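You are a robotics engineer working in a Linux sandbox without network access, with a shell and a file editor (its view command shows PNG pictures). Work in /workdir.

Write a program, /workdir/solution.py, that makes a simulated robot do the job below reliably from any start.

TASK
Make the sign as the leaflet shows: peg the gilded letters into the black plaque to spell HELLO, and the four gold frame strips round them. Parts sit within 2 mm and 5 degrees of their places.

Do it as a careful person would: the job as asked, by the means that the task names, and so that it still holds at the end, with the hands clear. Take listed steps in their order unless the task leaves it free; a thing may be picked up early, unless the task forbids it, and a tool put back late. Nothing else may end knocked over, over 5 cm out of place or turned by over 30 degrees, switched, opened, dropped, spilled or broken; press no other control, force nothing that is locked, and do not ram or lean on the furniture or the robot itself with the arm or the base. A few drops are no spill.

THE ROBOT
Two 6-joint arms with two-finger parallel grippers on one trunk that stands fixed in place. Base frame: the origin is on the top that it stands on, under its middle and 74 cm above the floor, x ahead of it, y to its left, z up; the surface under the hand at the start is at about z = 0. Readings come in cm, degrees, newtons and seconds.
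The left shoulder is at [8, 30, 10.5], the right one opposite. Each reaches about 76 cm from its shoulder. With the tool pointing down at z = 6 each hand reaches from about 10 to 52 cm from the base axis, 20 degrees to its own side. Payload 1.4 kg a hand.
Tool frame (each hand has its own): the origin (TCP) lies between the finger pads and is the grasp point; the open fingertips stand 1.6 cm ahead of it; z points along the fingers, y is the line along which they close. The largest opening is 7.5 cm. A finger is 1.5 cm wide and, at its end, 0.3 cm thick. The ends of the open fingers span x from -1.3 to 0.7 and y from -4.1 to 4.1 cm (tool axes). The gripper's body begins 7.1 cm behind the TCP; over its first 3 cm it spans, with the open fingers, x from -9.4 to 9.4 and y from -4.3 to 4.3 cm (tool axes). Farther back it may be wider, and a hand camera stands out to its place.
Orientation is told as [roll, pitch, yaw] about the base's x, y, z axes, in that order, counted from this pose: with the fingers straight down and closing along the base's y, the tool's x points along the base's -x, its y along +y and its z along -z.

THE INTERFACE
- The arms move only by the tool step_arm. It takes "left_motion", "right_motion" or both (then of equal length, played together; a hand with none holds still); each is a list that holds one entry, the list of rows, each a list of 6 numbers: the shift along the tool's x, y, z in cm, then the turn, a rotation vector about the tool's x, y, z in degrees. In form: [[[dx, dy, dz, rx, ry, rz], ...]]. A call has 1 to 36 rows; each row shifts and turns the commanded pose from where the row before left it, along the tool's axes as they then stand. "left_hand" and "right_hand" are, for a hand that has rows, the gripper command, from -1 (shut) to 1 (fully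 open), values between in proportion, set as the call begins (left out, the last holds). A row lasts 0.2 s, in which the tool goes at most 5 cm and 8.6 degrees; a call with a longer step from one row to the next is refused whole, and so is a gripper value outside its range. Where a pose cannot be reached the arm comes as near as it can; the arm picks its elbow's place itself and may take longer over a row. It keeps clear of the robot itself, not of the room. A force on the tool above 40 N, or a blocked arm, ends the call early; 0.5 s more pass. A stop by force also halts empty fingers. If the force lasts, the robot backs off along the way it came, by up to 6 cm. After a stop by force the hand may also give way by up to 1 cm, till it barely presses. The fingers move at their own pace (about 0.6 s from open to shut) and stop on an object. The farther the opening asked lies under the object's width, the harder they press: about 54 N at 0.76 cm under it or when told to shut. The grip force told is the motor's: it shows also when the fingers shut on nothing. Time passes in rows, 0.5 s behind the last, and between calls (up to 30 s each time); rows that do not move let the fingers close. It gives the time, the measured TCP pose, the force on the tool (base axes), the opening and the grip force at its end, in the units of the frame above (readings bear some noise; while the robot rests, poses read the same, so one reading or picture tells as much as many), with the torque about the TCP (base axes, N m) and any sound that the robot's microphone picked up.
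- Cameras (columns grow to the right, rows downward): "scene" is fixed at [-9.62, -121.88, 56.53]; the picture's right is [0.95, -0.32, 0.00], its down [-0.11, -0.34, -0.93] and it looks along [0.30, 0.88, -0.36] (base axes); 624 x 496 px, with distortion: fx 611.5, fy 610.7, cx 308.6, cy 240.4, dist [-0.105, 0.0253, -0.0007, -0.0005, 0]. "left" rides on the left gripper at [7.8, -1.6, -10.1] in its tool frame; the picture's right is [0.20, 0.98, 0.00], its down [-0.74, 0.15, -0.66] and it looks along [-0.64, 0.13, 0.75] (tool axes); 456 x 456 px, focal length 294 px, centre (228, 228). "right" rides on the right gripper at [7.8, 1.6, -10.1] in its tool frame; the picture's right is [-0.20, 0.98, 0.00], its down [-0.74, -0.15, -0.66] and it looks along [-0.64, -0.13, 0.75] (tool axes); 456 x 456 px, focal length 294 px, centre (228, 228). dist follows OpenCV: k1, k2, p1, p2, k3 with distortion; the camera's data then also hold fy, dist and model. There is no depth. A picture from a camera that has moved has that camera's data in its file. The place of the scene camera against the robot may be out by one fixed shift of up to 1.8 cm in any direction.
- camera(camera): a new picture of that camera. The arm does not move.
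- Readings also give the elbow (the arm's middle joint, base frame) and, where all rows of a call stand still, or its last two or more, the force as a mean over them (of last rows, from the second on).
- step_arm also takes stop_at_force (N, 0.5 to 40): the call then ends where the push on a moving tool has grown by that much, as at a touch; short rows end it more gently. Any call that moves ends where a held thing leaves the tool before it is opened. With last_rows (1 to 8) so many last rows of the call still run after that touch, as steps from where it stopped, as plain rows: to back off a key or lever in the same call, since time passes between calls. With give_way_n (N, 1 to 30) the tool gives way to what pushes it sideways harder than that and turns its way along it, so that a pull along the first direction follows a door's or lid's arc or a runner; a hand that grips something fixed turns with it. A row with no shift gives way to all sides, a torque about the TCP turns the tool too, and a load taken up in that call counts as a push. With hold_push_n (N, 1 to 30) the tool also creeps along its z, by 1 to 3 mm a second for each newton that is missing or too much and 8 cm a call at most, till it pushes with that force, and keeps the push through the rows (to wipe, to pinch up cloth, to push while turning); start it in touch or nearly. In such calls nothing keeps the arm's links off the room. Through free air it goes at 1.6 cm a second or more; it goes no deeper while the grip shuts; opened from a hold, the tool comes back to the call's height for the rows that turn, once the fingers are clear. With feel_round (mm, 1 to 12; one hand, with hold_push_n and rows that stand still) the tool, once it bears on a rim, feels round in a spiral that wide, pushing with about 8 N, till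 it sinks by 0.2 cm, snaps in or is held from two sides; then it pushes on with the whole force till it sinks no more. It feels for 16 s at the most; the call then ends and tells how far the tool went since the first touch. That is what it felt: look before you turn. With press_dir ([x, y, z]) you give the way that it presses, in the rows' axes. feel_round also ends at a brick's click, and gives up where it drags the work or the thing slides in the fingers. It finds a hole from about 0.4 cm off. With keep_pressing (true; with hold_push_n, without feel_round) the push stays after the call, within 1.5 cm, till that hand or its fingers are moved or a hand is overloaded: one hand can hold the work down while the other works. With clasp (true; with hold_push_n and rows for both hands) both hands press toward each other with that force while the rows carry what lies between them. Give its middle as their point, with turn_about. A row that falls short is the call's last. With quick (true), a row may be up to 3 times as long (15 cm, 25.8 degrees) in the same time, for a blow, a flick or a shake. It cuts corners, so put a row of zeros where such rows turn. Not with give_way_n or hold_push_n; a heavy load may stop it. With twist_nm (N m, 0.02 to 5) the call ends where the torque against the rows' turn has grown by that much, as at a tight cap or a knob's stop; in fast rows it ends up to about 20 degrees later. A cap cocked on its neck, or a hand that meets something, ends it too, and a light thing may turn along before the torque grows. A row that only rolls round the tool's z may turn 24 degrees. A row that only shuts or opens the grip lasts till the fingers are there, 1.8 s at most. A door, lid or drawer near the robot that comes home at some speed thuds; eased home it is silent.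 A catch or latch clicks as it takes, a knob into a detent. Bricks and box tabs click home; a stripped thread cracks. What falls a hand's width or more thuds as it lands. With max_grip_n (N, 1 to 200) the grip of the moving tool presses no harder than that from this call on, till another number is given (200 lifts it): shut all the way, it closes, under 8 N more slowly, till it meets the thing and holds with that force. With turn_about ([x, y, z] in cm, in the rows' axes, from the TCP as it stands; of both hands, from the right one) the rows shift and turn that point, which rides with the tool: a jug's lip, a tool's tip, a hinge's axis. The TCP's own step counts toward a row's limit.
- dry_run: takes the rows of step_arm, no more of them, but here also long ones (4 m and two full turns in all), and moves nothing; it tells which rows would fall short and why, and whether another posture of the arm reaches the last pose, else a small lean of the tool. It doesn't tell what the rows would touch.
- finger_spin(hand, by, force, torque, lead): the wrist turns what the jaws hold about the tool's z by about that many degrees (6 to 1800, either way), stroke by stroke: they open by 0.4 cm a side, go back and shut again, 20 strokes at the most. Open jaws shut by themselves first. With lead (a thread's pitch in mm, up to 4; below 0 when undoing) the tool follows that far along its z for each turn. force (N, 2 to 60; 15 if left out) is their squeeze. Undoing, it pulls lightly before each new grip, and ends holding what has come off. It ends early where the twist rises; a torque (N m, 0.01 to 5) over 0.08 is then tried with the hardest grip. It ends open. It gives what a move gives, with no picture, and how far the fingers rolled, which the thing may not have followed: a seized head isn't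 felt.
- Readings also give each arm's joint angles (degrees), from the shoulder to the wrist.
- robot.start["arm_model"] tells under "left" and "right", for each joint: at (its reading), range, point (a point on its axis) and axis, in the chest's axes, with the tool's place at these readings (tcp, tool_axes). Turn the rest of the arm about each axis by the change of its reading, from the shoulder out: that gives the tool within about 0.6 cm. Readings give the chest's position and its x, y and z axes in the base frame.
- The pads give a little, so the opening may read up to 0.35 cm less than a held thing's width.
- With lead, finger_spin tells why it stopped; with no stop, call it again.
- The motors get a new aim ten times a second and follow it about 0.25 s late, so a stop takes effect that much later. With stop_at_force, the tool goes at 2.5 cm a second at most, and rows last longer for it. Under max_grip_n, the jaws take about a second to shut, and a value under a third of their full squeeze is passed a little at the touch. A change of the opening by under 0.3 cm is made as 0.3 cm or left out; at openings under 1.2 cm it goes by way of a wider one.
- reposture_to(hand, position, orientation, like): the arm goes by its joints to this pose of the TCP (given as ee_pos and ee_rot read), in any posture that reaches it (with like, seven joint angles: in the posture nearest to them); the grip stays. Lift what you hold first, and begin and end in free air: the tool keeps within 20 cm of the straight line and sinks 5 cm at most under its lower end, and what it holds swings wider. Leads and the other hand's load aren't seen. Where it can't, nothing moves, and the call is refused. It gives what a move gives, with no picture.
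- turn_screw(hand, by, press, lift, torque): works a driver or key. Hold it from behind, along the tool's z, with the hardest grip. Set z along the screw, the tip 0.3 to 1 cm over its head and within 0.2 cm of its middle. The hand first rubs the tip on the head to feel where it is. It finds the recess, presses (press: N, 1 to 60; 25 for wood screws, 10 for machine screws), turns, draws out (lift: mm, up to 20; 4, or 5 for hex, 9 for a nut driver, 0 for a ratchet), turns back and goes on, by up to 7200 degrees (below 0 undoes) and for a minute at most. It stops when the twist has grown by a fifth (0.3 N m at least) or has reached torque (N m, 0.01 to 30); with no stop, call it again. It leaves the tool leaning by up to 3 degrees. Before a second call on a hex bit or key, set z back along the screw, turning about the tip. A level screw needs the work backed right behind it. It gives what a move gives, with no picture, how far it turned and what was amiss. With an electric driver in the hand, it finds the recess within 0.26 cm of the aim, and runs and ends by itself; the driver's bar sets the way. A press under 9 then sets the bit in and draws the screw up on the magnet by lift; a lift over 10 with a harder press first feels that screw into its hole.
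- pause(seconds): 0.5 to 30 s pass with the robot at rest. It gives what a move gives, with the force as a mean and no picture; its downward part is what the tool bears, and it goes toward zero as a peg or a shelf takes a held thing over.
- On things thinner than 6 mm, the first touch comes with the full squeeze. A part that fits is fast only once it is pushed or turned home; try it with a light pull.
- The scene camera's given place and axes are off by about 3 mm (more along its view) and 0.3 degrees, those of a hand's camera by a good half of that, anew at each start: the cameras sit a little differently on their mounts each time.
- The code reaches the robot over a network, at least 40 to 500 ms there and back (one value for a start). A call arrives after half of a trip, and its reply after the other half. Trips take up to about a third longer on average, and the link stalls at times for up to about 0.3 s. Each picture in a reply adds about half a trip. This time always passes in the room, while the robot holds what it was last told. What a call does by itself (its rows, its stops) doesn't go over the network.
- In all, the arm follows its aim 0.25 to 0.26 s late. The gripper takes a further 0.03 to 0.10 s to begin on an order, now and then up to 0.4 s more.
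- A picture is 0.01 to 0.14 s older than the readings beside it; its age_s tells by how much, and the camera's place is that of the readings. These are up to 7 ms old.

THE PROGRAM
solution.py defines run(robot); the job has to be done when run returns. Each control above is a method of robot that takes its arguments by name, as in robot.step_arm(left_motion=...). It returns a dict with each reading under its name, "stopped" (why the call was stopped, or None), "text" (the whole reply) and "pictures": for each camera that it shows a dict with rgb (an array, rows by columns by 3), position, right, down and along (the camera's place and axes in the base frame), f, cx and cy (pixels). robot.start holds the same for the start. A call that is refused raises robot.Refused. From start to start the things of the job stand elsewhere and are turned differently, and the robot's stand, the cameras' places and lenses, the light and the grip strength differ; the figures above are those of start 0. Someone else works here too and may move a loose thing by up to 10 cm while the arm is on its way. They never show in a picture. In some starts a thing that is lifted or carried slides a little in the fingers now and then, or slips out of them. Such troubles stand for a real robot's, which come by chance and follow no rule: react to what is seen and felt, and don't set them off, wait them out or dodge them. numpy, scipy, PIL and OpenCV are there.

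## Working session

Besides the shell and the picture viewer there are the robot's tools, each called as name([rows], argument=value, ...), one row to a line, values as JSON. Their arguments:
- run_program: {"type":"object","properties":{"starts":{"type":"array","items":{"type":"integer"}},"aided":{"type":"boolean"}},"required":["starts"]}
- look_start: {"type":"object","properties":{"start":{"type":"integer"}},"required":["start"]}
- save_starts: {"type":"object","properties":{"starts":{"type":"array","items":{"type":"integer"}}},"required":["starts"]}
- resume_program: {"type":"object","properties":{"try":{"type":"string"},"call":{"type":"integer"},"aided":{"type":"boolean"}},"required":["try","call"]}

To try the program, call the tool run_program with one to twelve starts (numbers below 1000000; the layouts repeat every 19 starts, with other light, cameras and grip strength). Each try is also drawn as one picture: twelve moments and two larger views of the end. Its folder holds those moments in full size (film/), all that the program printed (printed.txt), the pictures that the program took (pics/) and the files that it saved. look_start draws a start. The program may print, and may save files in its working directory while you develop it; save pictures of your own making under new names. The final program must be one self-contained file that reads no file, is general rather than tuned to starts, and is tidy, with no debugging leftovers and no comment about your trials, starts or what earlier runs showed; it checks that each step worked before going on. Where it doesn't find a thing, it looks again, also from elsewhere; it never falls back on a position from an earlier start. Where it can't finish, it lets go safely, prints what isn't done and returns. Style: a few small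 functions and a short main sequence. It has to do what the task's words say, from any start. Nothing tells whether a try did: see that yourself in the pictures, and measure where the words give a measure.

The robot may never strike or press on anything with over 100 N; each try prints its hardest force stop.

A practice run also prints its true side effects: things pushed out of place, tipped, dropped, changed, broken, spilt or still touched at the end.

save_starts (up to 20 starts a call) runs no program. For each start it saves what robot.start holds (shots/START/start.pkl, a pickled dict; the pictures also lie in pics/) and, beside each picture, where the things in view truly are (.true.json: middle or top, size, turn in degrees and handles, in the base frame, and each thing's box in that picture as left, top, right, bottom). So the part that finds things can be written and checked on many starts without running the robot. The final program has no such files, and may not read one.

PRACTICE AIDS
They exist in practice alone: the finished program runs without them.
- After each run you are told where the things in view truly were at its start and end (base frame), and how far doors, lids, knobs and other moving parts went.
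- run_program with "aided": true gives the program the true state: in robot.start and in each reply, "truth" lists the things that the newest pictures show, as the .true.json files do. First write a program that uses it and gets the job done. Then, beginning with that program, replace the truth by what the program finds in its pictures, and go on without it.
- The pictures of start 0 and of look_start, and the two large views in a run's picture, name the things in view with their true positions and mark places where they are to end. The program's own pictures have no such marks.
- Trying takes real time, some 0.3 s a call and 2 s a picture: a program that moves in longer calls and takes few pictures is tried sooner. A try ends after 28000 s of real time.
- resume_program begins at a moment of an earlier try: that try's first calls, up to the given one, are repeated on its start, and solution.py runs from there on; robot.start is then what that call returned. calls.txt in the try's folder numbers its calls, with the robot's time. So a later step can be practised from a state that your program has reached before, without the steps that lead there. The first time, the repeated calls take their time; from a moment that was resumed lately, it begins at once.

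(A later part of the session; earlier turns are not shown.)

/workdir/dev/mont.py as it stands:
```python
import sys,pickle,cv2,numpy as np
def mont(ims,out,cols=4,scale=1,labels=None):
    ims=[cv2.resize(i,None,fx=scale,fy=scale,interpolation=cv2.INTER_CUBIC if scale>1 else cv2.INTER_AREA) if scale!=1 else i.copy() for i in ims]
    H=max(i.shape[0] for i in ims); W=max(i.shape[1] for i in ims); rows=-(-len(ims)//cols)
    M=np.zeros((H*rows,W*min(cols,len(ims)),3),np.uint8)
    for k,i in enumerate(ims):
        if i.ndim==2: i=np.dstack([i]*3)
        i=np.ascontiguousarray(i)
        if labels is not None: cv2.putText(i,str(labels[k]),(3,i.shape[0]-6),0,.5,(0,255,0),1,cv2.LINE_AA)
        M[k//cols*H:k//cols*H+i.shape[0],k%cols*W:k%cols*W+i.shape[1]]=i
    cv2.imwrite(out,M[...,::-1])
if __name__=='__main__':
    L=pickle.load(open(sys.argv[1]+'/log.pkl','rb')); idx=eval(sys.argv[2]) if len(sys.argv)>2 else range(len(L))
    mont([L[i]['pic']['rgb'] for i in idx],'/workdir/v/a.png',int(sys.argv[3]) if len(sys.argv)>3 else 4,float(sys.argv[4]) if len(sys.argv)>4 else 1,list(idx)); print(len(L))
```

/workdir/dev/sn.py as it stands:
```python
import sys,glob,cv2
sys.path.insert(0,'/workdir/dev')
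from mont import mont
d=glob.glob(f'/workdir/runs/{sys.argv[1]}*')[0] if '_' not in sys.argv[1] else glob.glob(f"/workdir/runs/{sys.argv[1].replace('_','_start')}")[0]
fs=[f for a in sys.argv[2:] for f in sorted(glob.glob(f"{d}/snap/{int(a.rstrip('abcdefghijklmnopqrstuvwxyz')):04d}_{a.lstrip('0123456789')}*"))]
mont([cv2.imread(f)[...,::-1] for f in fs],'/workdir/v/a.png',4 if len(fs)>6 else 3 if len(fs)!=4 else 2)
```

run_program(starts=[58,64,65,69,70,71,74,63,68,57,73,75])

```text
start 58: the program ran to its end; ended at 1036 s after 570 calls; force stops 0; side effects: none; picture: runs/023_start58/film.png
truly, at the start (base frame, cm): gilded letter middle [42.2, -31.3, 1.6], turned 20.0 degrees; gilded letter middle [45.2, 43.7, 1.1], turned -1.0 degrees; gilded letter middle [24.8, 40.4, 1.7], turned 169.0 degrees; gilded letter middle [35.4, 43.6, 1.8], turned 68.0 degrees; gilded letter middle [25.1, 28.0, 2.2], turned -175.0 degrees; long frame strip middle [40.7, 5.0, 2.4], turned -90.0 degrees; long frame strip middle [45.5, 5.0, 2.4], turned 90.0 degrees; short frame strip middle [34.8, -21.1, 2.3], turned 4.0 degrees; short frame strip middle [36.3, -14.2, 2.3], turned -174.0 degrees; sign project board middle [35.7, 5.0, 1.1], turned -90.0 degrees; black sign plaque middle [30.1, 5.0, 1.8], turned -90.0 degrees; sign leaflet middle [61.3, 1.4, 13.3], turned -87.0 degrees; masking tape middle [64.7, -62.0, 1.3], turned 110.0 degrees
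truly, at the end (base frame, cm): gilded letter middle [30.1, 14.6, 2.7], turned 90.0 degrees; gilded letter middle [30.1, 9.8, 2.7], turned -90.0 degrees; gilded letter middle [30.1, 5.0, 2.7], turned -89.0 degrees; gilded letter middle [30.1, 0.2, 2.7], turned -90.0 degrees; gilded letter middle [30.2, -4.6, 2.7], turned 90.0 degrees; long frame strip middle [25.1, 5.0, 2.7], turned -90.0 degrees; long frame strip middle [35.1, 5.0, 2.7], turned 90.0 degrees; short frame strip middle [30.1, -9.4, 2.7], turned 0.0 degrees; short frame strip middle [30.1, 19.4, 2.7], turned 180.0 degrees
The sign is made.

start 64: the program ran to its end; ended at 1004 s after 568 calls; force stops 0; side effects: none; picture: runs/023_start64/film.png
truly, at the start (base frame, cm): gilded letter middle [41.8, -38.3, 2.2], turned 94.0 degrees; gilded letter middle [51.3, 30.3, 1.8], turned 16.0 degrees; gilded letter middle [19.1, 9.3, 1.1], turned -156.0 degrees; gilded letter middle [36.8, 33.9, 1.1], turned 72.0 degrees; gilded letter middle [26.2, 35.4, 1.1], turned 19.0 degrees; long frame strip middle [40.7, -5.0, 2.4], turned -90.0 degrees; long frame strip middle [45.5, -5.0, 2.4], turned 90.0 degrees; short frame strip middle [46.5, -28.3, 2.3], turned -177.0 degrees; short frame strip middle [24.0, -36.0, 1.7], turned 156.0 degrees; black sign plaque middle [30.1, -5.0, 1.8], turned -90.0 degrees; sign project board middle [35.7, -5.0, 1.1], turned -90.0 degrees; sign leaflet middle [62.4, -4.6, 13.3], turned -89.0 degrees; thread spool middle [65.7, 62.0, 2.2], turned 90.0 degrees
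truly, at the end (base frame, cm): gilded letter middle [30.1, 4.5, 2.7], turned 90.0 degrees; gilded letter middle [30.1, -0.3, 2.7], turned -89.0 degrees; gilded letter middle [30.2, -9.9, 2.7], turned -90.0 degrees; gilded letter middle [30.1, -5.1, 2.7], turned -90.0 degrees; gilded letter middle [30.2, -14.7, 2.7], turned -90.0 degrees; long frame strip middle [25.1, -5.0, 2.7], turned -90.0 degrees; long frame strip middle [35.1, -5.1, 2.7], turned 90.0 degrees; short frame strip middle [30.1, 9.3, 2.7], turned -180.0 degrees; short frame strip middle [30.1, -19.5, 2.7], turned 0.0 degrees
314 Setback: the O is not where it was
The sign is made.

start 65: the program ran to its end; ended at 1003 s after 567 calls; force stops 0; side effects: none; picture: runs/023_start65/film.png
truly, at the start (base frame, cm): gilded letter middle [25.9, -33.7, 2.2], turned -165.0 degrees; gilded letter middle [38.1, 33.5, 1.1], turned -74.0 degrees; gilded letter middle [29.6, 34.9, 1.1], turned 94.0 degrees; gilded letter middle [46.8, 21.5, 2.2], turned -34.0 degrees; gilded letter middle [22.7, 17.5, 1.7], turned -108.0 degrees; long frame strip middle [40.7, -5.0, 2.4], turned -90.0 degrees; long frame strip middle [45.5, -5.0, 2.4], turned 90.0 degrees; short frame strip middle [36.8, -48.0, 0.6], turned 165.0 degrees; short frame strip middle [43.3, -23.4, 2.2], turned 178.0 degrees; black sign plaque middle [30.1, -5.0, 1.8], turned -90.0 degrees; sign project board middle [35.7, -5.0, 1.1], turned -90.0 degrees; sign leaflet middle [62.0, -3.0, 13.3], turned -92.0 degrees; thread spool middle [65.7, 62.0, 2.2], turned 90.0 degrees
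truly, at the end (base frame, cm): gilded letter middle [30.2, 4.6, 2.7], turned -90.0 degrees; gilded letter middle [30.2, -0.2, 2.7], turned -90.0 degrees; gilded letter middle [30.1, -9.8, 2.7], turned -90.0 degrees; gilded letter middle [30.1, -5.0, 2.7], turned -90.0 degrees; gilded letter middle [30.1, -14.6, 2.7], turned -91.0 degrees; long frame strip middle [25.1, -5.0, 2.7], turned -90.0 degrees; long frame strip middle [35.2, -5.0, 2.7], turned 90.0 degrees; short frame strip middle [30.1, -19.4, 2.7], turned 0.0 degrees; short frame strip middle [30.1, 9.4, 2.7], turned -180.0 degrees
206 Setback: it is not clear how the E sits in the fingers
The sign is made.

start 69: the program ran to its end; ended at 1307 s after 626 calls; force stops 0; side effects: none; picture: runs/023_start69/film.png
truly, at the start (base frame, cm): gilded letter middle [32.0, -31.5, 2.2], turned -158.0 degrees; gilded letter middle [22.7, 25.2, 1.7], turned -120.0 degrees; gilded letter middle [25.8, 42.8, 1.8], turned -51.0 degrees; gilded letter middle [17.5, 12.9, 1.8], turned -13.0 degrees; gilded letter middle [30.7, 24.0, 2.4], turned -90.0 degrees; long frame strip middle [40.7, 0.0, 2.4], turned -90.0 degrees; long frame strip middle [45.5, 0.0, 2.4], turned 90.0 degrees; short frame strip middle [47.9, -35.6, 1.7], turned -109.0 degrees; short frame strip middle [40.5, -30.4, 1.7], turned 101.0 degrees; sign project board middle [35.7, 0.0, 1.1], turned -90.0 degrees; black sign plaque middle [30.1, 0.0, 1.8], turned -90.0 degrees; sign leaflet middle [62.7, -4.3, 13.3], turned -92.0 degrees
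truly, at the end (base frame, cm): gilded letter middle [30.1, 9.6, 2.7], turned -90.0 degrees; gilded letter middle [30.1, 4.8, 2.7], turned -90.0 degrees; gilded letter middle [30.1, -4.8, 2.7], turned -90.0 degrees; gilded letter middle [30.1, 0.0, 2.7], turned -90.0 degrees; gilded letter middle [30.1, -9.6, 2.7], turned -90.0 degrees; long frame strip middle [25.1, 0.0, 2.7], turned -90.0 degrees; long frame strip middle [35.1, 0.0, 2.7], turned 90.0 degrees; short frame strip middle [30.1, -14.4, 2.7], turned 0.0 degrees; short frame strip middle [30.1, 14.4, 2.7], turned -179.0 degrees
The sign is made.

start 70: the program ran to its end; ended at 1142 s after 576 calls; force stops 0; side effects: none; picture: runs/023_start70/film.png
truly, at the start (base frame, cm): gilded letter middle [38.4, -23.8, 2.2], turned -170.0 degrees; gilded letter middle [27.7, 48.1, 1.5], turned -44.0 degrees; gilded letter middle [51.8, 40.3, 1.1], turned 9.0 degrees; gilded letter middle [40.1, 52.5, 1.8], turned -58.0 degrees; gilded letter middle [20.3, 42.1, 1.1], turned -164.0 degrees; long frame strip middle [40.7, 10.0, 2.4], turned -90.0 degrees; long frame strip middle [51.0, 9.1, 1.1], turned 87.0 degrees; short frame strip middle [45.3, -17.4, 2.4], turned 119.0 degrees; short frame strip middle [28.4, -23.3, 2.2], turned -51.0 degrees; masking tape middle [64.7, -57.0, 1.3], turned 110.0 degrees; sign project board middle [35.7, 10.0, 1.1], turned -90.0 degrees; black sign plaque middle [30.1, 10.0, 1.8], turned -90.0 degrees; sign leaflet middle [62.6, 8.8, 13.3], turned -88.0 degrees
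truly, at the end (base frame, cm): gilded letter middle [30.1, 19.6, 2.7], turned -90.0 degrees; gilded letter middle [30.1, 14.8, 2.7], turned -90.0 degrees; gilded letter middle [30.1, 10.0, 2.7], turned -90.0 degrees; gilded letter middle [30.1, 5.2, 2.7], turned -90.0 degrees; gilded letter middle [30.1, 0.4, 2.7], turned 90.0 degrees; long frame strip middle [25.1, 10.0, 2.7], turned -90.0 degrees; long frame strip middle [35.1, 10.0, 2.7], turned 90.0 degrees; short frame strip middle [30.0, -4.5, 2.7], turned 0.0 degrees; short frame strip middle [30.1, 24.4, 2.7], turned -180.0 degrees
The sign is made.

start 71: the program ran to its end; ended at 1133 s after 567 calls; force stops 0; side effects: none; picture: runs/023_start71/film.png
truly, at the start (base frame, cm): gilded letter middle [20.5, -17.6, 1.1], turned 3.0 degrees; gilded letter middle [27.3, 42.8, 1.6], turned 162.0 degrees; gilded letter middle [40.2, 45.2, 1.1], turned 98.0 degrees; gilded letter middle [45.9, 28.3, 2.3], turned -81.0 degrees; gilded letter middle [20.3, 2.2, 1.1], turned 165.0 degrees; long frame strip middle [40.7, 5.0, 2.4], turned -90.0 degrees; long frame strip middle [46.9, 2.0, 2.1], turned 79.0 degrees; short frame strip middle [48.4, -25.1, 1.6], turned -56.0 degrees; short frame strip middle [36.7, -26.0, 2.2], turned -95.0 degrees; sign project board middle [35.7, 5.0, 1.1], turned -90.0 degrees; black sign plaque middle [30.1, 5.0, 1.8], turned -90.0 degrees; sign leaflet middle [62.6, 6.9, 13.3], turned -89.0 degrees; masking tape middle [64.7, -62.0, 1.3], turned 110.0 degrees
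truly, at the end (base frame, cm): gilded letter middle [30.0, 14.7, 2.7], turned 90.0 degrees; gilded letter middle [30.0, 9.8, 2.7], turned -90.0 degrees; gilded letter middle [30.0, 0.3, 2.7], turned -90.0 degrees; gilded letter middle [30.0, 5.1, 2.7], turned -90.0 degrees; gilded letter middle [30.0, -4.5, 2.7], turned 90.0 degrees; long frame strip middle [25.0, 5.0, 2.7], turned -90.0 degrees; long frame strip middle [35.0, 5.1, 2.7], turned 90.0 degrees; short frame strip middle [30.0, 19.5, 2.7], turned -180.0 degrees; short frame strip middle [30.0, -9.3, 2.7], turned 0.0 degrees
The sign is made.

start 74: the program ran to its end; ended at 1161 s after 565 calls; force stops 0; side effects: none; picture: runs/023_start74/film.png
truly, at the start (base frame, cm): gilded letter middle [40.6, -33.1, 1.1], turned -132.0 degrees; gilded letter middle [46.3, 31.7, 2.3], turned 73.0 degrees; gilded letter middle [32.6, 24.5, 2.2], turned -118.0 degrees; gilded letter middle [19.5, 16.4, 1.1], turned 50.0 degrees; gilded letter middle [25.3, 43.4, 1.1], turned -103.0 degrees; long frame strip middle [40.7, 5.0, 2.4], turned -90.0 degrees; long frame strip middle [45.5, 5.0, 2.4], turned 90.0 degrees; short frame strip middle [30.7, -26.0, 2.2], turned -76.0 degrees; short frame strip middle [39.5, -19.2, 2.4], turned 19.0 degrees; sign project board middle [35.7, 5.0, 1.1], turned -90.0 degrees; black sign plaque middle [30.1, 5.0, 1.8], turned -90.0 degrees; sign leaflet middle [62.7, 3.1, 13.3], turned -91.0 degrees; masking tape middle [64.7, -62.0, 1.3], turned 110.0 degrees
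truly, at the end (base frame, cm): gilded letter middle [30.0, 14.6, 2.7], turned -90.0 degrees; gilded letter middle [30.0, 9.8, 2.7], turned -90.0 degrees; gilded letter middle [30.0, 5.0, 2.7], turned -89.0 degrees; gilded letter middle [30.0, 0.2, 2.7], turned -90.0 degrees; gilded letter middle [30.0, -4.6, 2.7], turned 90.0 degrees; long frame strip middle [25.0, 5.0, 2.7], turned -90.0 degrees; long frame strip middle [35.1, 5.0, 2.7], turned 90.0 degrees; short frame strip middle [30.1, 19.4, 2.7], turned -180.0 degrees; short frame strip middle [30.1, -9.4, 2.7], turned 0.0 degrees
The sign is made.

start 63: the program ran to its end; ended at 1396 s after 823 calls; force stops 1, the hardest at 42 N; side effects: none; picture: runs/023_start63/film.png
truly, at the start (base frame, cm): gilded letter middle [35.4, -43.8, 2.2], turned 17.0 degrees; gilded letter middle [48.4, 10.4, 1.7], turned 49.0 degrees; gilded letter middle [28.1, 24.1, 1.8], turned 17.0 degrees; gilded letter middle [43.8, 23.2, 1.8], turned 85.0 degrees; gilded letter middle [19.4, 8.7, 1.1], turned -55.0 degrees; long frame strip middle [39.8, -16.6, 2.4], turned 95.0 degrees; long frame strip middle [45.5, -15.0, 2.4], turned 90.0 degrees; short frame strip middle [48.6, -39.7, 1.7], turned 11.0 degrees; short frame strip middle [17.5, -38.1, 1.1], turned -130.0 degrees; thread spool middle [65.7, 52.0, 2.2], turned 90.0 degrees; black sign plaque middle [30.1, -15.0, 1.8], turned -90.0 degrees; sign project board middle [35.7, -15.0, 1.1], turned -90.0 degrees
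truly, at the end (base frame, cm): gilded letter middle [22.0, 10.3, 3.1], turned 100.0 degrees; gilded letter middle [22.8, 5.5, 3.1], turned -80.0 degrees; gilded letter middle [24.5, -3.9, 3.1], turned -80.0 degrees; gilded letter middle [23.7, 0.8, 3.1], turned -80.0 degrees; gilded letter middle [25.3, -8.6, 3.1], turned -80.0 degrees; long frame strip middle [18.8, -0.1, 3.4], turned -80.0 degrees; long frame strip middle [28.5, 1.7, 2.8], turned 100.0 degrees; short frame strip middle [26.7, -16.7, 2.2], turned 18.0 degrees; short frame strip middle [16.0, 0.2, 0.6], turned 108.0 degrees
732 Setback: stopped in row 19 (right hand): the held thing left the tool; the commanded pose is now the measured one
773 Setback: the plaque is not where it was
783 Setback: the plaque is not where it was
793 Setback: the plaque is not where it was
803 Setback: the plaque is not where it was
813 Setback: the plaque is not where it was
Not done: pegging in the short strip, the last check of the sign

start 68: the program ran to its end; ended at 1101 s after 635 calls; force stops 0; side effects: none; picture: runs/023_start68/film.png
truly, at the start (base frame, cm): gilded letter middle [40.6, -33.8, 2.2], turned 164.0 degrees; gilded letter middle [12.9, 20.6, 1.1], turned -169.0 degrees; gilded letter middle [44.2, 25.8, 1.7], turned -88.0 degrees; gilded letter middle [44.8, 34.7, 1.8], turned -175.0 degrees; gilded letter middle [32.2, 38.5, 1.6], turned -11.0 degrees; long frame strip middle [35.7, 0.0, 2.4], turned -90.0 degrees; long frame strip middle [44.1, -4.2, 1.7], turned 87.0 degrees; short frame strip middle [18.9, -23.1, 1.7], turned 120.0 degrees; short frame strip middle [28.8, -32.0, 1.7], turned 3.0 degrees; sign project board middle [30.7, 0.0, 1.1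], turned -90.0 degrees; sign leaflet middle [56.7, -2.5, 13.3], turned -90.0 degrees; black sign plaque middle [25.1, 0.0, 1.8], turned -90.0 degrees; masking tape middle [59.7, -67.0, 1.3], turned 110.0 degrees; thread spool middle [60.7, 67.0, 2.2], turned 90.0 degrees
truly, at the end (base frame, cm): gilded letter middle [25.2, 9.5, 2.7], turned 90.0 degrees; gilded letter middle [25.1, 4.8, 2.7], turned -89.0 degrees; gilded letter middle [25.2, 0.0, 2.7], turned -90.0 degrees; gilded letter middle [25.1, -4.9, 2.7], turned -90.0 degrees; gilded letter middle [25.2, -9.7, 2.7], turned -90.0 degrees; long frame strip middle [20.1, -0.1, 2.7], turned -90.0 degrees; long frame strip middle [30.2, 0.0, 2.7], turned 90.0 degrees; short frame strip middle [25.1, -14.5, 2.7], turned -1.0 degrees; short frame strip middle [25.1, 14.3, 2.7], turned -180.0 degrees
173 Setback: the H is not where it was
569 Setback: the short strip is not home
The sign is made.

start 57: the program ran to its end; ended at 1175 s after 634 calls; force stops 0; side effects: none; picture: runs/023_start57/film.png
truly, at the start (base frame, cm): gilded letter middle [26.0, -36.7, 2.2], turned 0.0 degrees; gilded letter middle [17.7, 28.0, 1.1], turned -165.0 degrees; gilded letter middle [47.0, 34.0, 0.8], turned 21.0 degrees; gilded letter middle [38.5, 15.5, 2.4], turned -23.0 degrees; long frame strip middle [40.7, -5.0, 2.4], turned -90.0 degrees; long frame strip middle [45.3, -7.5, 2.4], turned -83.0 degrees; short frame strip middle [40.6, -44.7, 1.1], turned 166.0 degrees; short frame strip middle [37.0, -29.4, 2.3], turned -147.0 degrees; black sign plaque middle [30.1, -5.0, 1.8], turned -90.0 degrees; sign leaflet middle [62.3, -9.8, 13.3], turned -87.0 degrees; sign project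 board middle [35.7, -5.0, 1.1], turned -90.0 degrees; thread spool middle [65.7, 62.0, 2.2], turned 90.0 degrees
truly, at the end (base frame, cm): gilded letter middle [30.2, 4.6, 2.7], turned 90.0 degrees; gilded letter middle [30.2, -0.2, 2.7], turned -90.0 degrees; gilded letter middle [30.1, -9.8, 2.7], turned -90.0 degrees; gilded letter middle [30.2, -5.0, 2.7], turned -90.0 degrees; gilded letter middle [30.2, -14.6, 2.7], turned -90.0 degrees; long frame strip middle [25.1, -5.0, 2.7], turned -90.0 degrees; long frame strip middle [35.2, -5.0, 2.7], turned 90.0 degrees; short frame strip middle [30.1, -19.4, 2.7], turned 0.0 degrees; short frame strip middle [30.1, 9.4, 2.7], turned -180.0 degrees
234 Setback: stopped in row 9 (left hand): the held thing left the tool; the commanded pose is now the measured one
549 Setback: it is not clear how the short strip sits in the fingers
The sign is made.

start 73: the program ran to its end; ended at 1054 s after 532 calls; force stops 0; side effects: none; picture: runs/023_start73/film.png
truly, at the start (base frame, cm): gilded letter middle [45.3, -27.3, 1.5], turned -173.0 degrees; gilded letter middle [39.4, 32.9, 2.3], turned -171.0 degrees; gilded letter middle [26.3, 39.9, 1.1], turned 14.0 degrees; gilded letter middle [14.6, 17.7, 1.1], turned 68.0 degrees; gilded letter middle [14.6, 2.0, 1.1], turned 40.0 degrees; long frame strip middle [37.3, -2.7, 2.4], turned 92.0 degrees; long frame strip middle [40.5, 0.0, 2.4], turned 90.0 degrees; short frame strip middle [29.3, -18.2, 2.2], turned 0.0 degrees; short frame strip middle [25.6, -32.6, 2.2], turned 13.0 degrees; sign project board middle [30.7, 0.0, 1.1], turned -90.0 degrees; sign leaflet middle [55.5, 2.1, 13.3], turned -91.0 degrees; black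 sign plaque middle [25.1, 0.0, 1.8], turned -90.0 degrees; masking tape middle [59.7, -67.0, 1.3], turned 110.0 degrees; thread spool middle [60.7, 67.0, 2.2], turned 90.0 degrees
truly, at the end (base frame, cm): gilded letter middle [25.1, 9.6, 2.7], turned -91.0 degrees; gilded letter middle [25.0, 4.7, 2.7], turned -90.0 degrees; gilded letter middle [25.1, -0.1, 2.7], turned -90.0 degrees; gilded letter middle [25.1, -4.8, 2.7], turned -90.0 degrees; gilded letter middle [25.0, -9.7, 2.7], turned 90.0 degrees; long frame strip middle [30.1, 0.0, 2.7], turned 90.0 degrees; long frame strip middle [20.1, -0.1, 2.7], turned -90.0 degrees; short frame strip middle [25.0, -14.5, 2.7], turned 0.0 degrees; short frame strip middle [25.1, 14.4, 2.7], turned 180.0 degrees
The sign is made.

start 75: the program ran to its end; ended at 1400 s after 630 calls; force stops 0; side effects: none; picture: runs/023_start75/film.png
truly, at the start (base frame, cm): gilded letter middle [37.7, -46.3, 1.7], turned 154.0 degrees; gilded letter middle [45.5, 15.7, 1.6], turned 33.0 degrees; gilded letter middle [13.0, 25.5, 1.1], turned -178.0 degrees; gilded letter middle [13.6, 14.8, 1.1], turned 110.0 degrees; gilded letter middle [39.6, 25.3, 1.9], turned -24.0 degrees; long frame strip middle [36.9, -10.0, 2.4], turned -94.0 degrees; long frame strip middle [40.5, -10.0, 2.4], turned 90.0 degrees; short frame strip middle [43.6, -34.3, 1.7], turned 9.0 degrees; short frame strip middle [27.5, -44.5, 2.2], turned 169.0 degrees; sign leaflet middle [57.1, -9.7, 13.3], turned -89.0 degrees; sign project board middle [30.7, -10.0, 1.1], turned -90.0 degrees; black sign plaque middle [25.1, -10.0, 1.8], turned -90.0 degrees; thread spool middle [60.7, 57.0, 2.2], turned 90.0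 degrees
truly, at the end (base frame, cm): gilded letter middle [25.1, -0.5, 2.7], turned -90.0 degrees; gilded letter middle [25.1, -5.2, 2.7], turned -90.0 degrees; gilded letter middle [25.1, -14.9, 2.7], turned -90.0 degrees; gilded letter middle [25.1, -10.1, 2.7], turned -90.0 degrees; gilded letter middle [25.1, -19.7, 2.7], turned -90.0 degrees; long frame strip middle [20.1, -10.1, 2.7], turned -90.0 degrees; long frame strip middle [30.1, -10.1, 2.7], turned 90.0 degrees; short frame strip middle [25.1, -24.5, 2.7], turned 0.0 degrees; short frame strip middle [25.1, 4.4, 2.7], turned -179.0 degrees; black sign plaque middle [25.1, -10.0, 1.8], turned -90.0 degrees
305 Setback: the fingers met something
The sign is made.
```

```bash
cd /workdir; awk -F'[][ ]' '$2>=560' runs/023_start63/log.txt | cut -c1-200 | head -150
```

```text
[560 1019]   sign [-0.01 -0.16 -0.1  -0.13 -0.11 -0.3 ] 0.57 -25
[561 1019]   in hand [ 0.02 -0.01  0.01  0.03 -0.13  0.42] 0.53 0.85
[561 1019] line up [-0.02 -0.01  0.   -0.02 -0.04  0.02] [-1.1  0.7  2.2]
[562 1021]   stopped: stopped in row 5 (left hand): the force on the tool changed by as much as was asked; the commanded pose now lies on the row's line, as far along as the tool got
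[563 1021]   sign [ 0.02 -0.19 -0.06 -0.19 -0.32 -0.18] 0.56 -23
[564 1021]   in hand [-0.07  0.04  0.09  0.04  0.21 -0.6 ] 0.53 0.85
[564 1021]   at [0.08 0.04 0.36 0.08 0.04 0.34] [-1.4  1.8  0. ]
[570 1029]   sign [-0.02 -0.14 -0.11 -0.06 -0.33 -0.26] 0.56 -24
[571 1029]   in hand [ 0.17  0.08  0.32 -0.03 -0.22 -0.2 ] 0.5 0.86
[571 1029]   at [-0.    0.04 -0.13 -0.    0.06 -0.13] [ 3.4 -1.8  3.6]
[573 1035]   stopped: stopped in row 6 (left hand): the force on the tool changed by as much as was asked; the commanded pose now lies on the row's line, as far along as the tool got
[573 1035]   pushed [ 0.03  0.06 -0.18  0.03  0.1  -0.11] [-1.2  2.3  2.1]
[578 1040]   sign [ 0.04 -0.18 -0.06 -0.28 -0.46 -0.14] 0.61 -24
[580 1043]   sign [ 0.03 -0.09 -0.04 -0.02 -0.13  0.2 ] 0.61 -15
[580 1043] seated short strip [0.05 0.02] 0.72 0.81; [0.06 0.04] 0.72 0.81; [0.53 0.73] 0.34 0.70; flip 2.6
[580 1043] == checkpoint short strip
[580 1043] chosen short strip right 17.0 [  2.35   0.     2.   178.46   0.   -23.49] 1.2 part [  47.46  -39.66    1.25  -21.56    3.65 -168.37]
[586 1055] sight [ 0.17 -0.12  0.   -0.1  -0.01  0.38] 0.51 0.76
[588 1056] sight [-0.02  0.16 -0.   -0.12  0.02  0.25] 0.52 0.74
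[591 1060] gripped 1.2 1.12 53.8 [ 0.12  0.02  0.06 -0.16  0.08 -0.01] [ 1.1 -0.4  0. ]
[594 1063]   in hand [-0.04 -0.03 -0.    0.01 -0.   -0.02] 0.6 0.76
[594 1063] == checkpoint peg
[598 1074]   sign [-0.07 -0.05 -0.01 -0.05  0.02  0.05] 0.61 26
[599 1074]   sign [-0.12 -0.   -0.11  0.05  0.11  0.26] 0.57 -21
[600 1074]   in hand [-0.    0.01 -0.02  0.08 -0.1  -0.14] 0.56 0.7
[602 1076]   sign [-0.1   0.   -0.08  0.02  0.1   0.28] 0.55 -22
[603 1076]   in hand [ 0.03  0.01 -0.03 -0.01 -0.05 -0.1 ] 0.48 0.82
[603 1076] line up [ 0.03  0.04  0.    0.03  0.03 -0.01] [ 0.3 -0.4  1.5]
[605 1079]   sign [-0.17  0.01 -0.1  -0.04  0.03  0.13] 0.56 -23
[606 1079]   in hand [-0.24  0.01 -0.25  0.01 -1.11 -0.18] 0.42 0.81
[606 1079]   at [-0.19 -0.02  0.39 -0.19 -0.02  0.31] [ 0.9 -1.2 10.8]
[612 1087]   sign [-0.12 -0.01 -0.09 -0.01 -0.08  0.08] 0.55 -23
[613 1087]   in hand [-0.04  0.03 -0.28  0.01 -0.3   0.72] 0.44 0.83
[613 1087]   at [-0.03 -0.02  0.47 -0.03 -0.06  0.41] [ 1.3 -0.3  1.3]
[619 1096]   sign [-0.11 -0.04 -0.08 -0.01 -0.09 -0.16] 0.54 -22
[620 1096]   in hand [-0.01 -0.03 -0.25  0.01 -1.04 -0.13] 0.46 0.82
[620 1096]   at [ 0.02 -0.05  0.55  0.02 -0.05  0.44] [2.9 1.4 0.7]
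[622 1098]   sign [-0.09 -0.01 -0.08 -0.07 -0.22 -0.02] 0.56 -21
[623 1098]   in hand [ 0.05  0.01  0.01 -0.01 -0.87 -0.73] 0.46 0.78
[625 1100]   sign [-0.12  0.05 -0.1  -0.04 -0.22  0.01] 0.54 -18
[626 1100]   in hand [-0.05 -0.01  0.03  0.06 -2.42  0.53] 0.49 0.84
[626 1100] line up [0.14 0.33 0.23 0.13 0.29 0.08] [ 0.5 -0.8  7.7]
[628 1102]   sign [-0.12  0.05 -0.1  -0.06 -0.34 -0.03] 0.57 -16
[629 1102]   in hand [ 0.02 -0.01  0.01 -0.   -1.9   0.35] 0.5 0.85
[629 1102] line up [0.04 0.18 0.19 0.04 0.16 0.07] [ 0.6 -1.1 10.3]
[631 1105]   sign [-0.12  0.06 -0.13 -0.03 -0.24 -0.02] 0.57 -15
[632 1105]   in hand [-0.02  0.01  0.02 -0.04 -1.88 -0.14] 0.48 0.85
[632 1105] line up [-0.06  0.1   0.19 -0.06  0.09  0.05] [-1.9 -0.6  9.4]
[634 1107]   sign [-0.08  0.02 -0.11 -0.08 -0.29  0.  ] 0.55 -16
[635 1107]   in hand [ 0.03  0.01 -0.06  0.08 -0.95  0.03] 0.48 0.85
[635 1107] line up [-0.   -0.07  0.1  -0.01 -0.07  0.04] [-1.6 -0.7  7.8]
[636 1109]   stopped: stopped in row 5 (right hand): the force on the tool changed by as much as was asked; the commanded pose now lies on the row's line, as far along as the tool got
[637 1109]   sign [-0.07  0.05 -0.08  0.03 -0.35 -0.02] 0.56 -15
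[638 1109]   in hand [-0.01 -0.01  0.02  0.02 -0.44  0.3 ] 0.48 0.85
[638 1109]   at [-0.01 -0.05  0.52 -0.01 -0.08  0.43] [-2.3 -0.5  2.5]
[644 1118]   sign [-0.06  0.05 -0.07  0.01 -0.38 -0.02] 0.55 -16
[645 1118]   in hand [-0.09  0.02 -0.2   0.04 -0.87  0.17] 0.47 0.85
[645 1118]   at [-0.08 -0.03  0.52 -0.08 -0.05  0.41] [-3.1 -1.1  0.1]
[651 1126]   sign [-0.09  0.07 -0.07 -0.01 -0.39  0.04] 0.56 -16
[652 1126]   in hand [-0.02  0.04 -0.21  0.09 -1.   -0.04] 0.47 0.84
[652 1126]   at [-0.1  -0.02  0.54 -0.1  -0.04  0.41] [-3.1 -1.5  1. ]
[654 1128]   sign [-0.07  0.04 -0.03 -0.06 -0.54  0.09] 0.56 -16
[655 1128]   in hand [0.02 0.01 0.01 0.14 0.29 0.27] 0.47 0.78
[657 1130]   sign [-0.05  0.03 -0.06 -0.07 -0.36  0.02] 0.55 -15
[658 1130]   in hand [ 0.07  0.02 -0.1   0.07  0.16 -0.18] 0.5 0.86
[658 1130] line up [ 0.06 -0.07  0.08  0.06 -0.04  0.07] [-1.5 -1.   0.6]
[660 1133]   sign [-0.07  0.07 -0.08 -0.04 -0.42  0.03] 0.55 -13
[661 1133]   in hand [ 0.    0.01  0.   -0.02 -0.46  0.02] 0.44 0.82
[661 1133] line up [0.02 0.19 0.24 0.02 0.18 0.22] [ 1.2 -0.9  9.7]
[663 1135]   sign [-0.08  0.05 -0.1  -0.05 -0.36 -0.19] 0.55 -14
[664 1135]   in hand [-0.02 -0.02  0.03  0.01 -1.59  0.03] 0.49 0.84
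[664 1135] line up [0.14 0.16 0.2  0.14 0.16 0.1 ] [-0.5  0.4 12.7]
[666 1138]   sign [-0.04  0.06 -0.03 -0.05 -0.58 -0.02] 0.55 -14
[667 1138]   in hand [-0.05 -0.    0.   -0.    0.11  0.1 ] 0.52 0.85
[667 1138] line up [-0.09 -0.04 -0.34 -0.09 -0.04 -0.33] [ 2.4 -0.9  0.7]
[668 1140]   stopped: stopped in row 5 (right hand): the force on the tool changed by as much as was asked; the commanded pose now lies on the row's line, as far along as the tool got
[669 1140]   sign [-0.05  0.08 -0.05 -0.01 -0.37  0.05] 0.55 -14
[670 1140]   in hand [ 0.05  0.   -0.01  0.04 -0.88  0.14] 0.49 0.85
[670 1140]   at [-0.02 -0.03  0.52 -0.02 -0.03  0.44] [ 0.4 -0.6  1.9]
[676 1148]   sign [-0.06  0.08 -0.05 -0.04 -0.33 -0.03] 0.54 -14
[677 1148]   in hand [-0.07  0.04 -0.23  0.12 -1.03  0.16] 0.49 0.85
[677 1148]   at [-0.1  -0.03  0.57 -0.11 -0.04  0.45] [-2.  -1.9  0. ]
[683 1156]   sign [-0.07  0.09 -0.05  0.01 -0.42  0.05] 0.54 -14
[684 1156]   in hand [ 0.03  0.02 -0.22  0.13 -1.16 -0.03] 0.48 0.84
[684 1156]   at [-0.05 -0.02  0.58 -0.06 -0.03  0.43] [ 0.1 -1.2  0.2]
[686 1159]   sign [-0.08  0.06 -0.01 -0.08 -0.54 -0.03] 0.57 -14
[687 1159]   in hand [ 0.02  0.02 -0.04  0.17 -0.02 -0.13] 0.45 0.78
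[689 1161]   sign [-0.06  0.09 -0.09 -0.1  -0.45 -0.04] 0.55 -12
[690 1161]   in hand [ 0.05  0.01 -0.05 -0.02 -0.36  0.27] 0.47 0.84
[690 1161] line up [0.25 0.13 0.28 0.25 0.11 0.28] [-0.9 -1.2 10.1]
[692 1164]   sign [-0.03  0.07 -0.04 -0.06 -0.57  0.03] 0.54 -13
[693 1164]   in hand [-0.05 -0.    0.    0.01 -0.02  0.15] 0.52 0.84
[693 1164] line up [-0.04 -0.03 -0.22 -0.04 -0.03 -0.23] [ 0.4 -1.5  1.6]
[694 1165]   stopped: stopped in row 5 (right hand): the force on the tool changed by as much as was asked; the commanded pose now lies on the row's line, as far along as the tool got
[695 1165]   sign [-0.04  0.08 -0.04 -0.03 -0.54 -0.08] 0.54 -13
[696 1165]   in hand [ 0.13  0.04 -0.31  0.05 -2.07 -0.33] 0.44 0.82
[696 1165]   at [ 0.08 -0.07  0.98  0.08 -0.06  0.82] [-0.7 -0.2  3.3]
[702 1174]   sign [-0.01  0.07 -0.03 -0.05 -0.54  0.01] 0.53 -13
[703 1174]   in hand [ 0.02  0.04 -0.42  0.02 -1.34 -0.14] 0.44 0.84
[703 1174]   at [ 0.06 -0.06  1.    0.06 -0.06  0.81] [ 1.1 -0.8  0.8]
[705 1176]   sign [-0.15 -0.    0.01 -0.01 -0.3  -0.24] 0.56 -12
[706 1176]   in hand [ 0.05  0.04 -0.07  0.05 -0.42 -0.74] 0.39 0.75
[708 1178]   sign [-0.14  0.05 -0.06 -0.12 -0.17 -0.17] 0.56 -7
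[709 1178]   in hand [ 0.17  0.02 -0.07 -0.04 -2.57  0.45] 0.4 0.82
[709 1178] line up [0.3  0.19 0.76 0.3  0.13 0.58] [ 1.9 -2.5 18.2]
[711 1181]   sign [-0.37  0.1  -0.22 -0.26  0.22 -0.2 ] 0.55 -4
[712 1181]   in hand [-0.21  0.   -0.07  0.17 -2.9   0.04] 0.46 0.78
[712 1181] line up [-0.04  0.17  0.8  -0.04  0.15  0.6 ] [ 3.3 -0.7 27.4]
[714 1183]   sign [-0.39  0.19 -0.36 -0.28  0.39 -0.31] 0.53 -1
[715 1183]   in hand [ 0.08 -0.02  0.03  0.01 -3.2  -0.19] 0.47 0.79
[715 1183] line up [0.07 0.19 0.81 0.06 0.23 0.57] [ 7.1 -3.5 32.5]
[716 1186]   stopped: stopped in row 7 (right hand): the force on the tool passed its limit at 42 N (the readings are from after the stop); the commanded pose is now the measured one
[717 1186]   sign [-0.19  0.14 -0.05 -0.03 -0.22 -0.24] 0.57 5
[718 1186]   in hand [-0.09 -0.01  0.06  0.01 -3.25  0.13] 0.48 0.78
[718 1186] line up [0.07 0.25 0.78 0.06 0.25 0.56] [ 3.5 -1.4 16.6]
[719 1188]   stopped: stopped in row 4 (right hand): the force on the tool changed by as much as was asked; the commanded pose now lies on the row's line, as far along as the tool got
[720 1188]   sign [-0.22  0.08 -0.   -0.02 -0.24 -0.2 ] 0.56 5
[721 1188]   in hand [ 0.   -0.02  0.03  0.06 -0.14 -0.26] 0.46 0.79
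[721 1188]   at [0.12 0.25 1.86 0.11 0.26 1.65] [4.  0.2 9.2]
[727 1198]   sign [-0.17  0.2   0.1   0.06 -0.43 -0.35] 0.54 2
[728 1198]   in hand [-0.39  0.01  0.05 -0.03 -1.69  0.3 ] 0.3 0.68
[732 1212]   stopped: stopped in row 19 (right hand): the held thing left the tool; the commanded pose is now the measured one
[732 1212] SETBACK stopped in row 19 (right hand): the held thing left the tool; the commanded pose is now the measured one 
[748 1243] inspect short strip [20.72 15.15  2.84  1.03  3.59  9.49] 36 [('sh', 35)] 0.65 0.79
[750 1251] inspect short strip [20.73 15.13  2.86  0.48  3.55  9.52] 47 [('sh', 46)] 0.64 0.8
[754 1258] inspect short strip [20.71 15.13  2.82  0.21  3.59  9.46] 69 [('sh', 64)] 0.63 0.8
[754 1258] == checkpoint short strip
[754 1258] chosen short strip right 8.5 [  0.     0.     2.05 180.    -0.     0.  ] 1.2 part [20.71 15.13  2.82  0.21  3.59  9.46]
[760 1276] sight [ 0.05  0.14 -0.01  0.38  0.08 -0.24] 0.54 0.74
[762 1278] sight [-0.01 -0.02 -0.01  0.19 -0.02 -0.38] 0.44 0.7
[765 1281] gripped 1.2 1.09 53.9 [ 0.04  0.04  0.03 -0.13  0.05  0.24] [0.4 1.1 0.1]
[768 1284]   in hand [-0.19  0.05  0.    0.   -0.03 -0.6 ] 0.44 0.73
[768 1284] == checkpoint peg
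[772 1299]   sign [-0.3   0.22 -0.   -0.    0.02  0.17] 0.05 -65
[773 1299]   sign [-0.39 -0.5  -0.    0.02  0.    0.13] 0.05 -108
[773 1299] SETBACK the plaque is not where it was 
[778 1309] == checkpoint short strip
[778 1309] == checkpoint peg
[782 1318]   sign [-0.09  0.3   0.    0.04 -0.    0.19] 0.04 -89
[783 1318]   sign [-0.4  -0.52  0.01  0.02  0.    0.18] 0.05 -108
[783 1318] SETBACK the plaque is not where it was 
[788 1328] == checkpoint short strip
[788 1328] == checkpoint peg
[792 1337]   sign [0.16 0.06 0.01 0.01 0.01 0.22] 0.05 -64
[793 1337]   sign [-0.41 -0.5  -0.    0.01 -0.01  0.01] 0.05 -108
[793 1337] SETBACK the plaque is not where it was 
[798 1347] == checkpoint short strip
[798 1347] == checkpoint peg
[802 1355]   sign [ 0.35  0.27  0.06  0.13  0.05 -0.06] 0.06 -61
[803 1355]   sign [-0.4  -0.47  0.01  0.02 -0.02 -0.05] 0.05 -109
```

View /workdir/runs/023_start63/film.png

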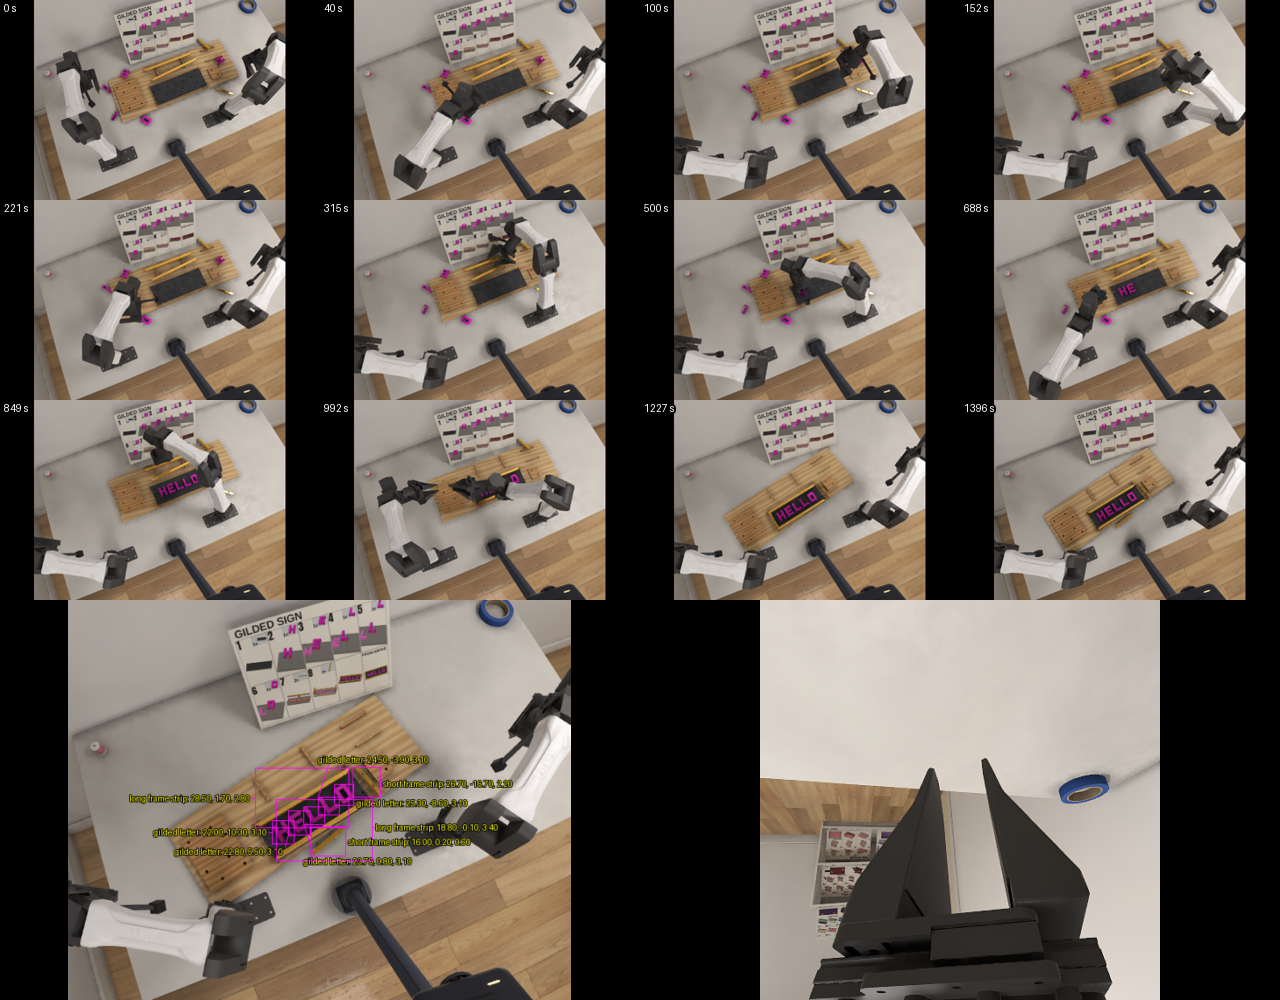

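```bash
cd /workdir; python dev/sn.py 023_63 588 600h 606h 613h 638h 696h 721h 728h | tail -1
```

```text
(no output)
```

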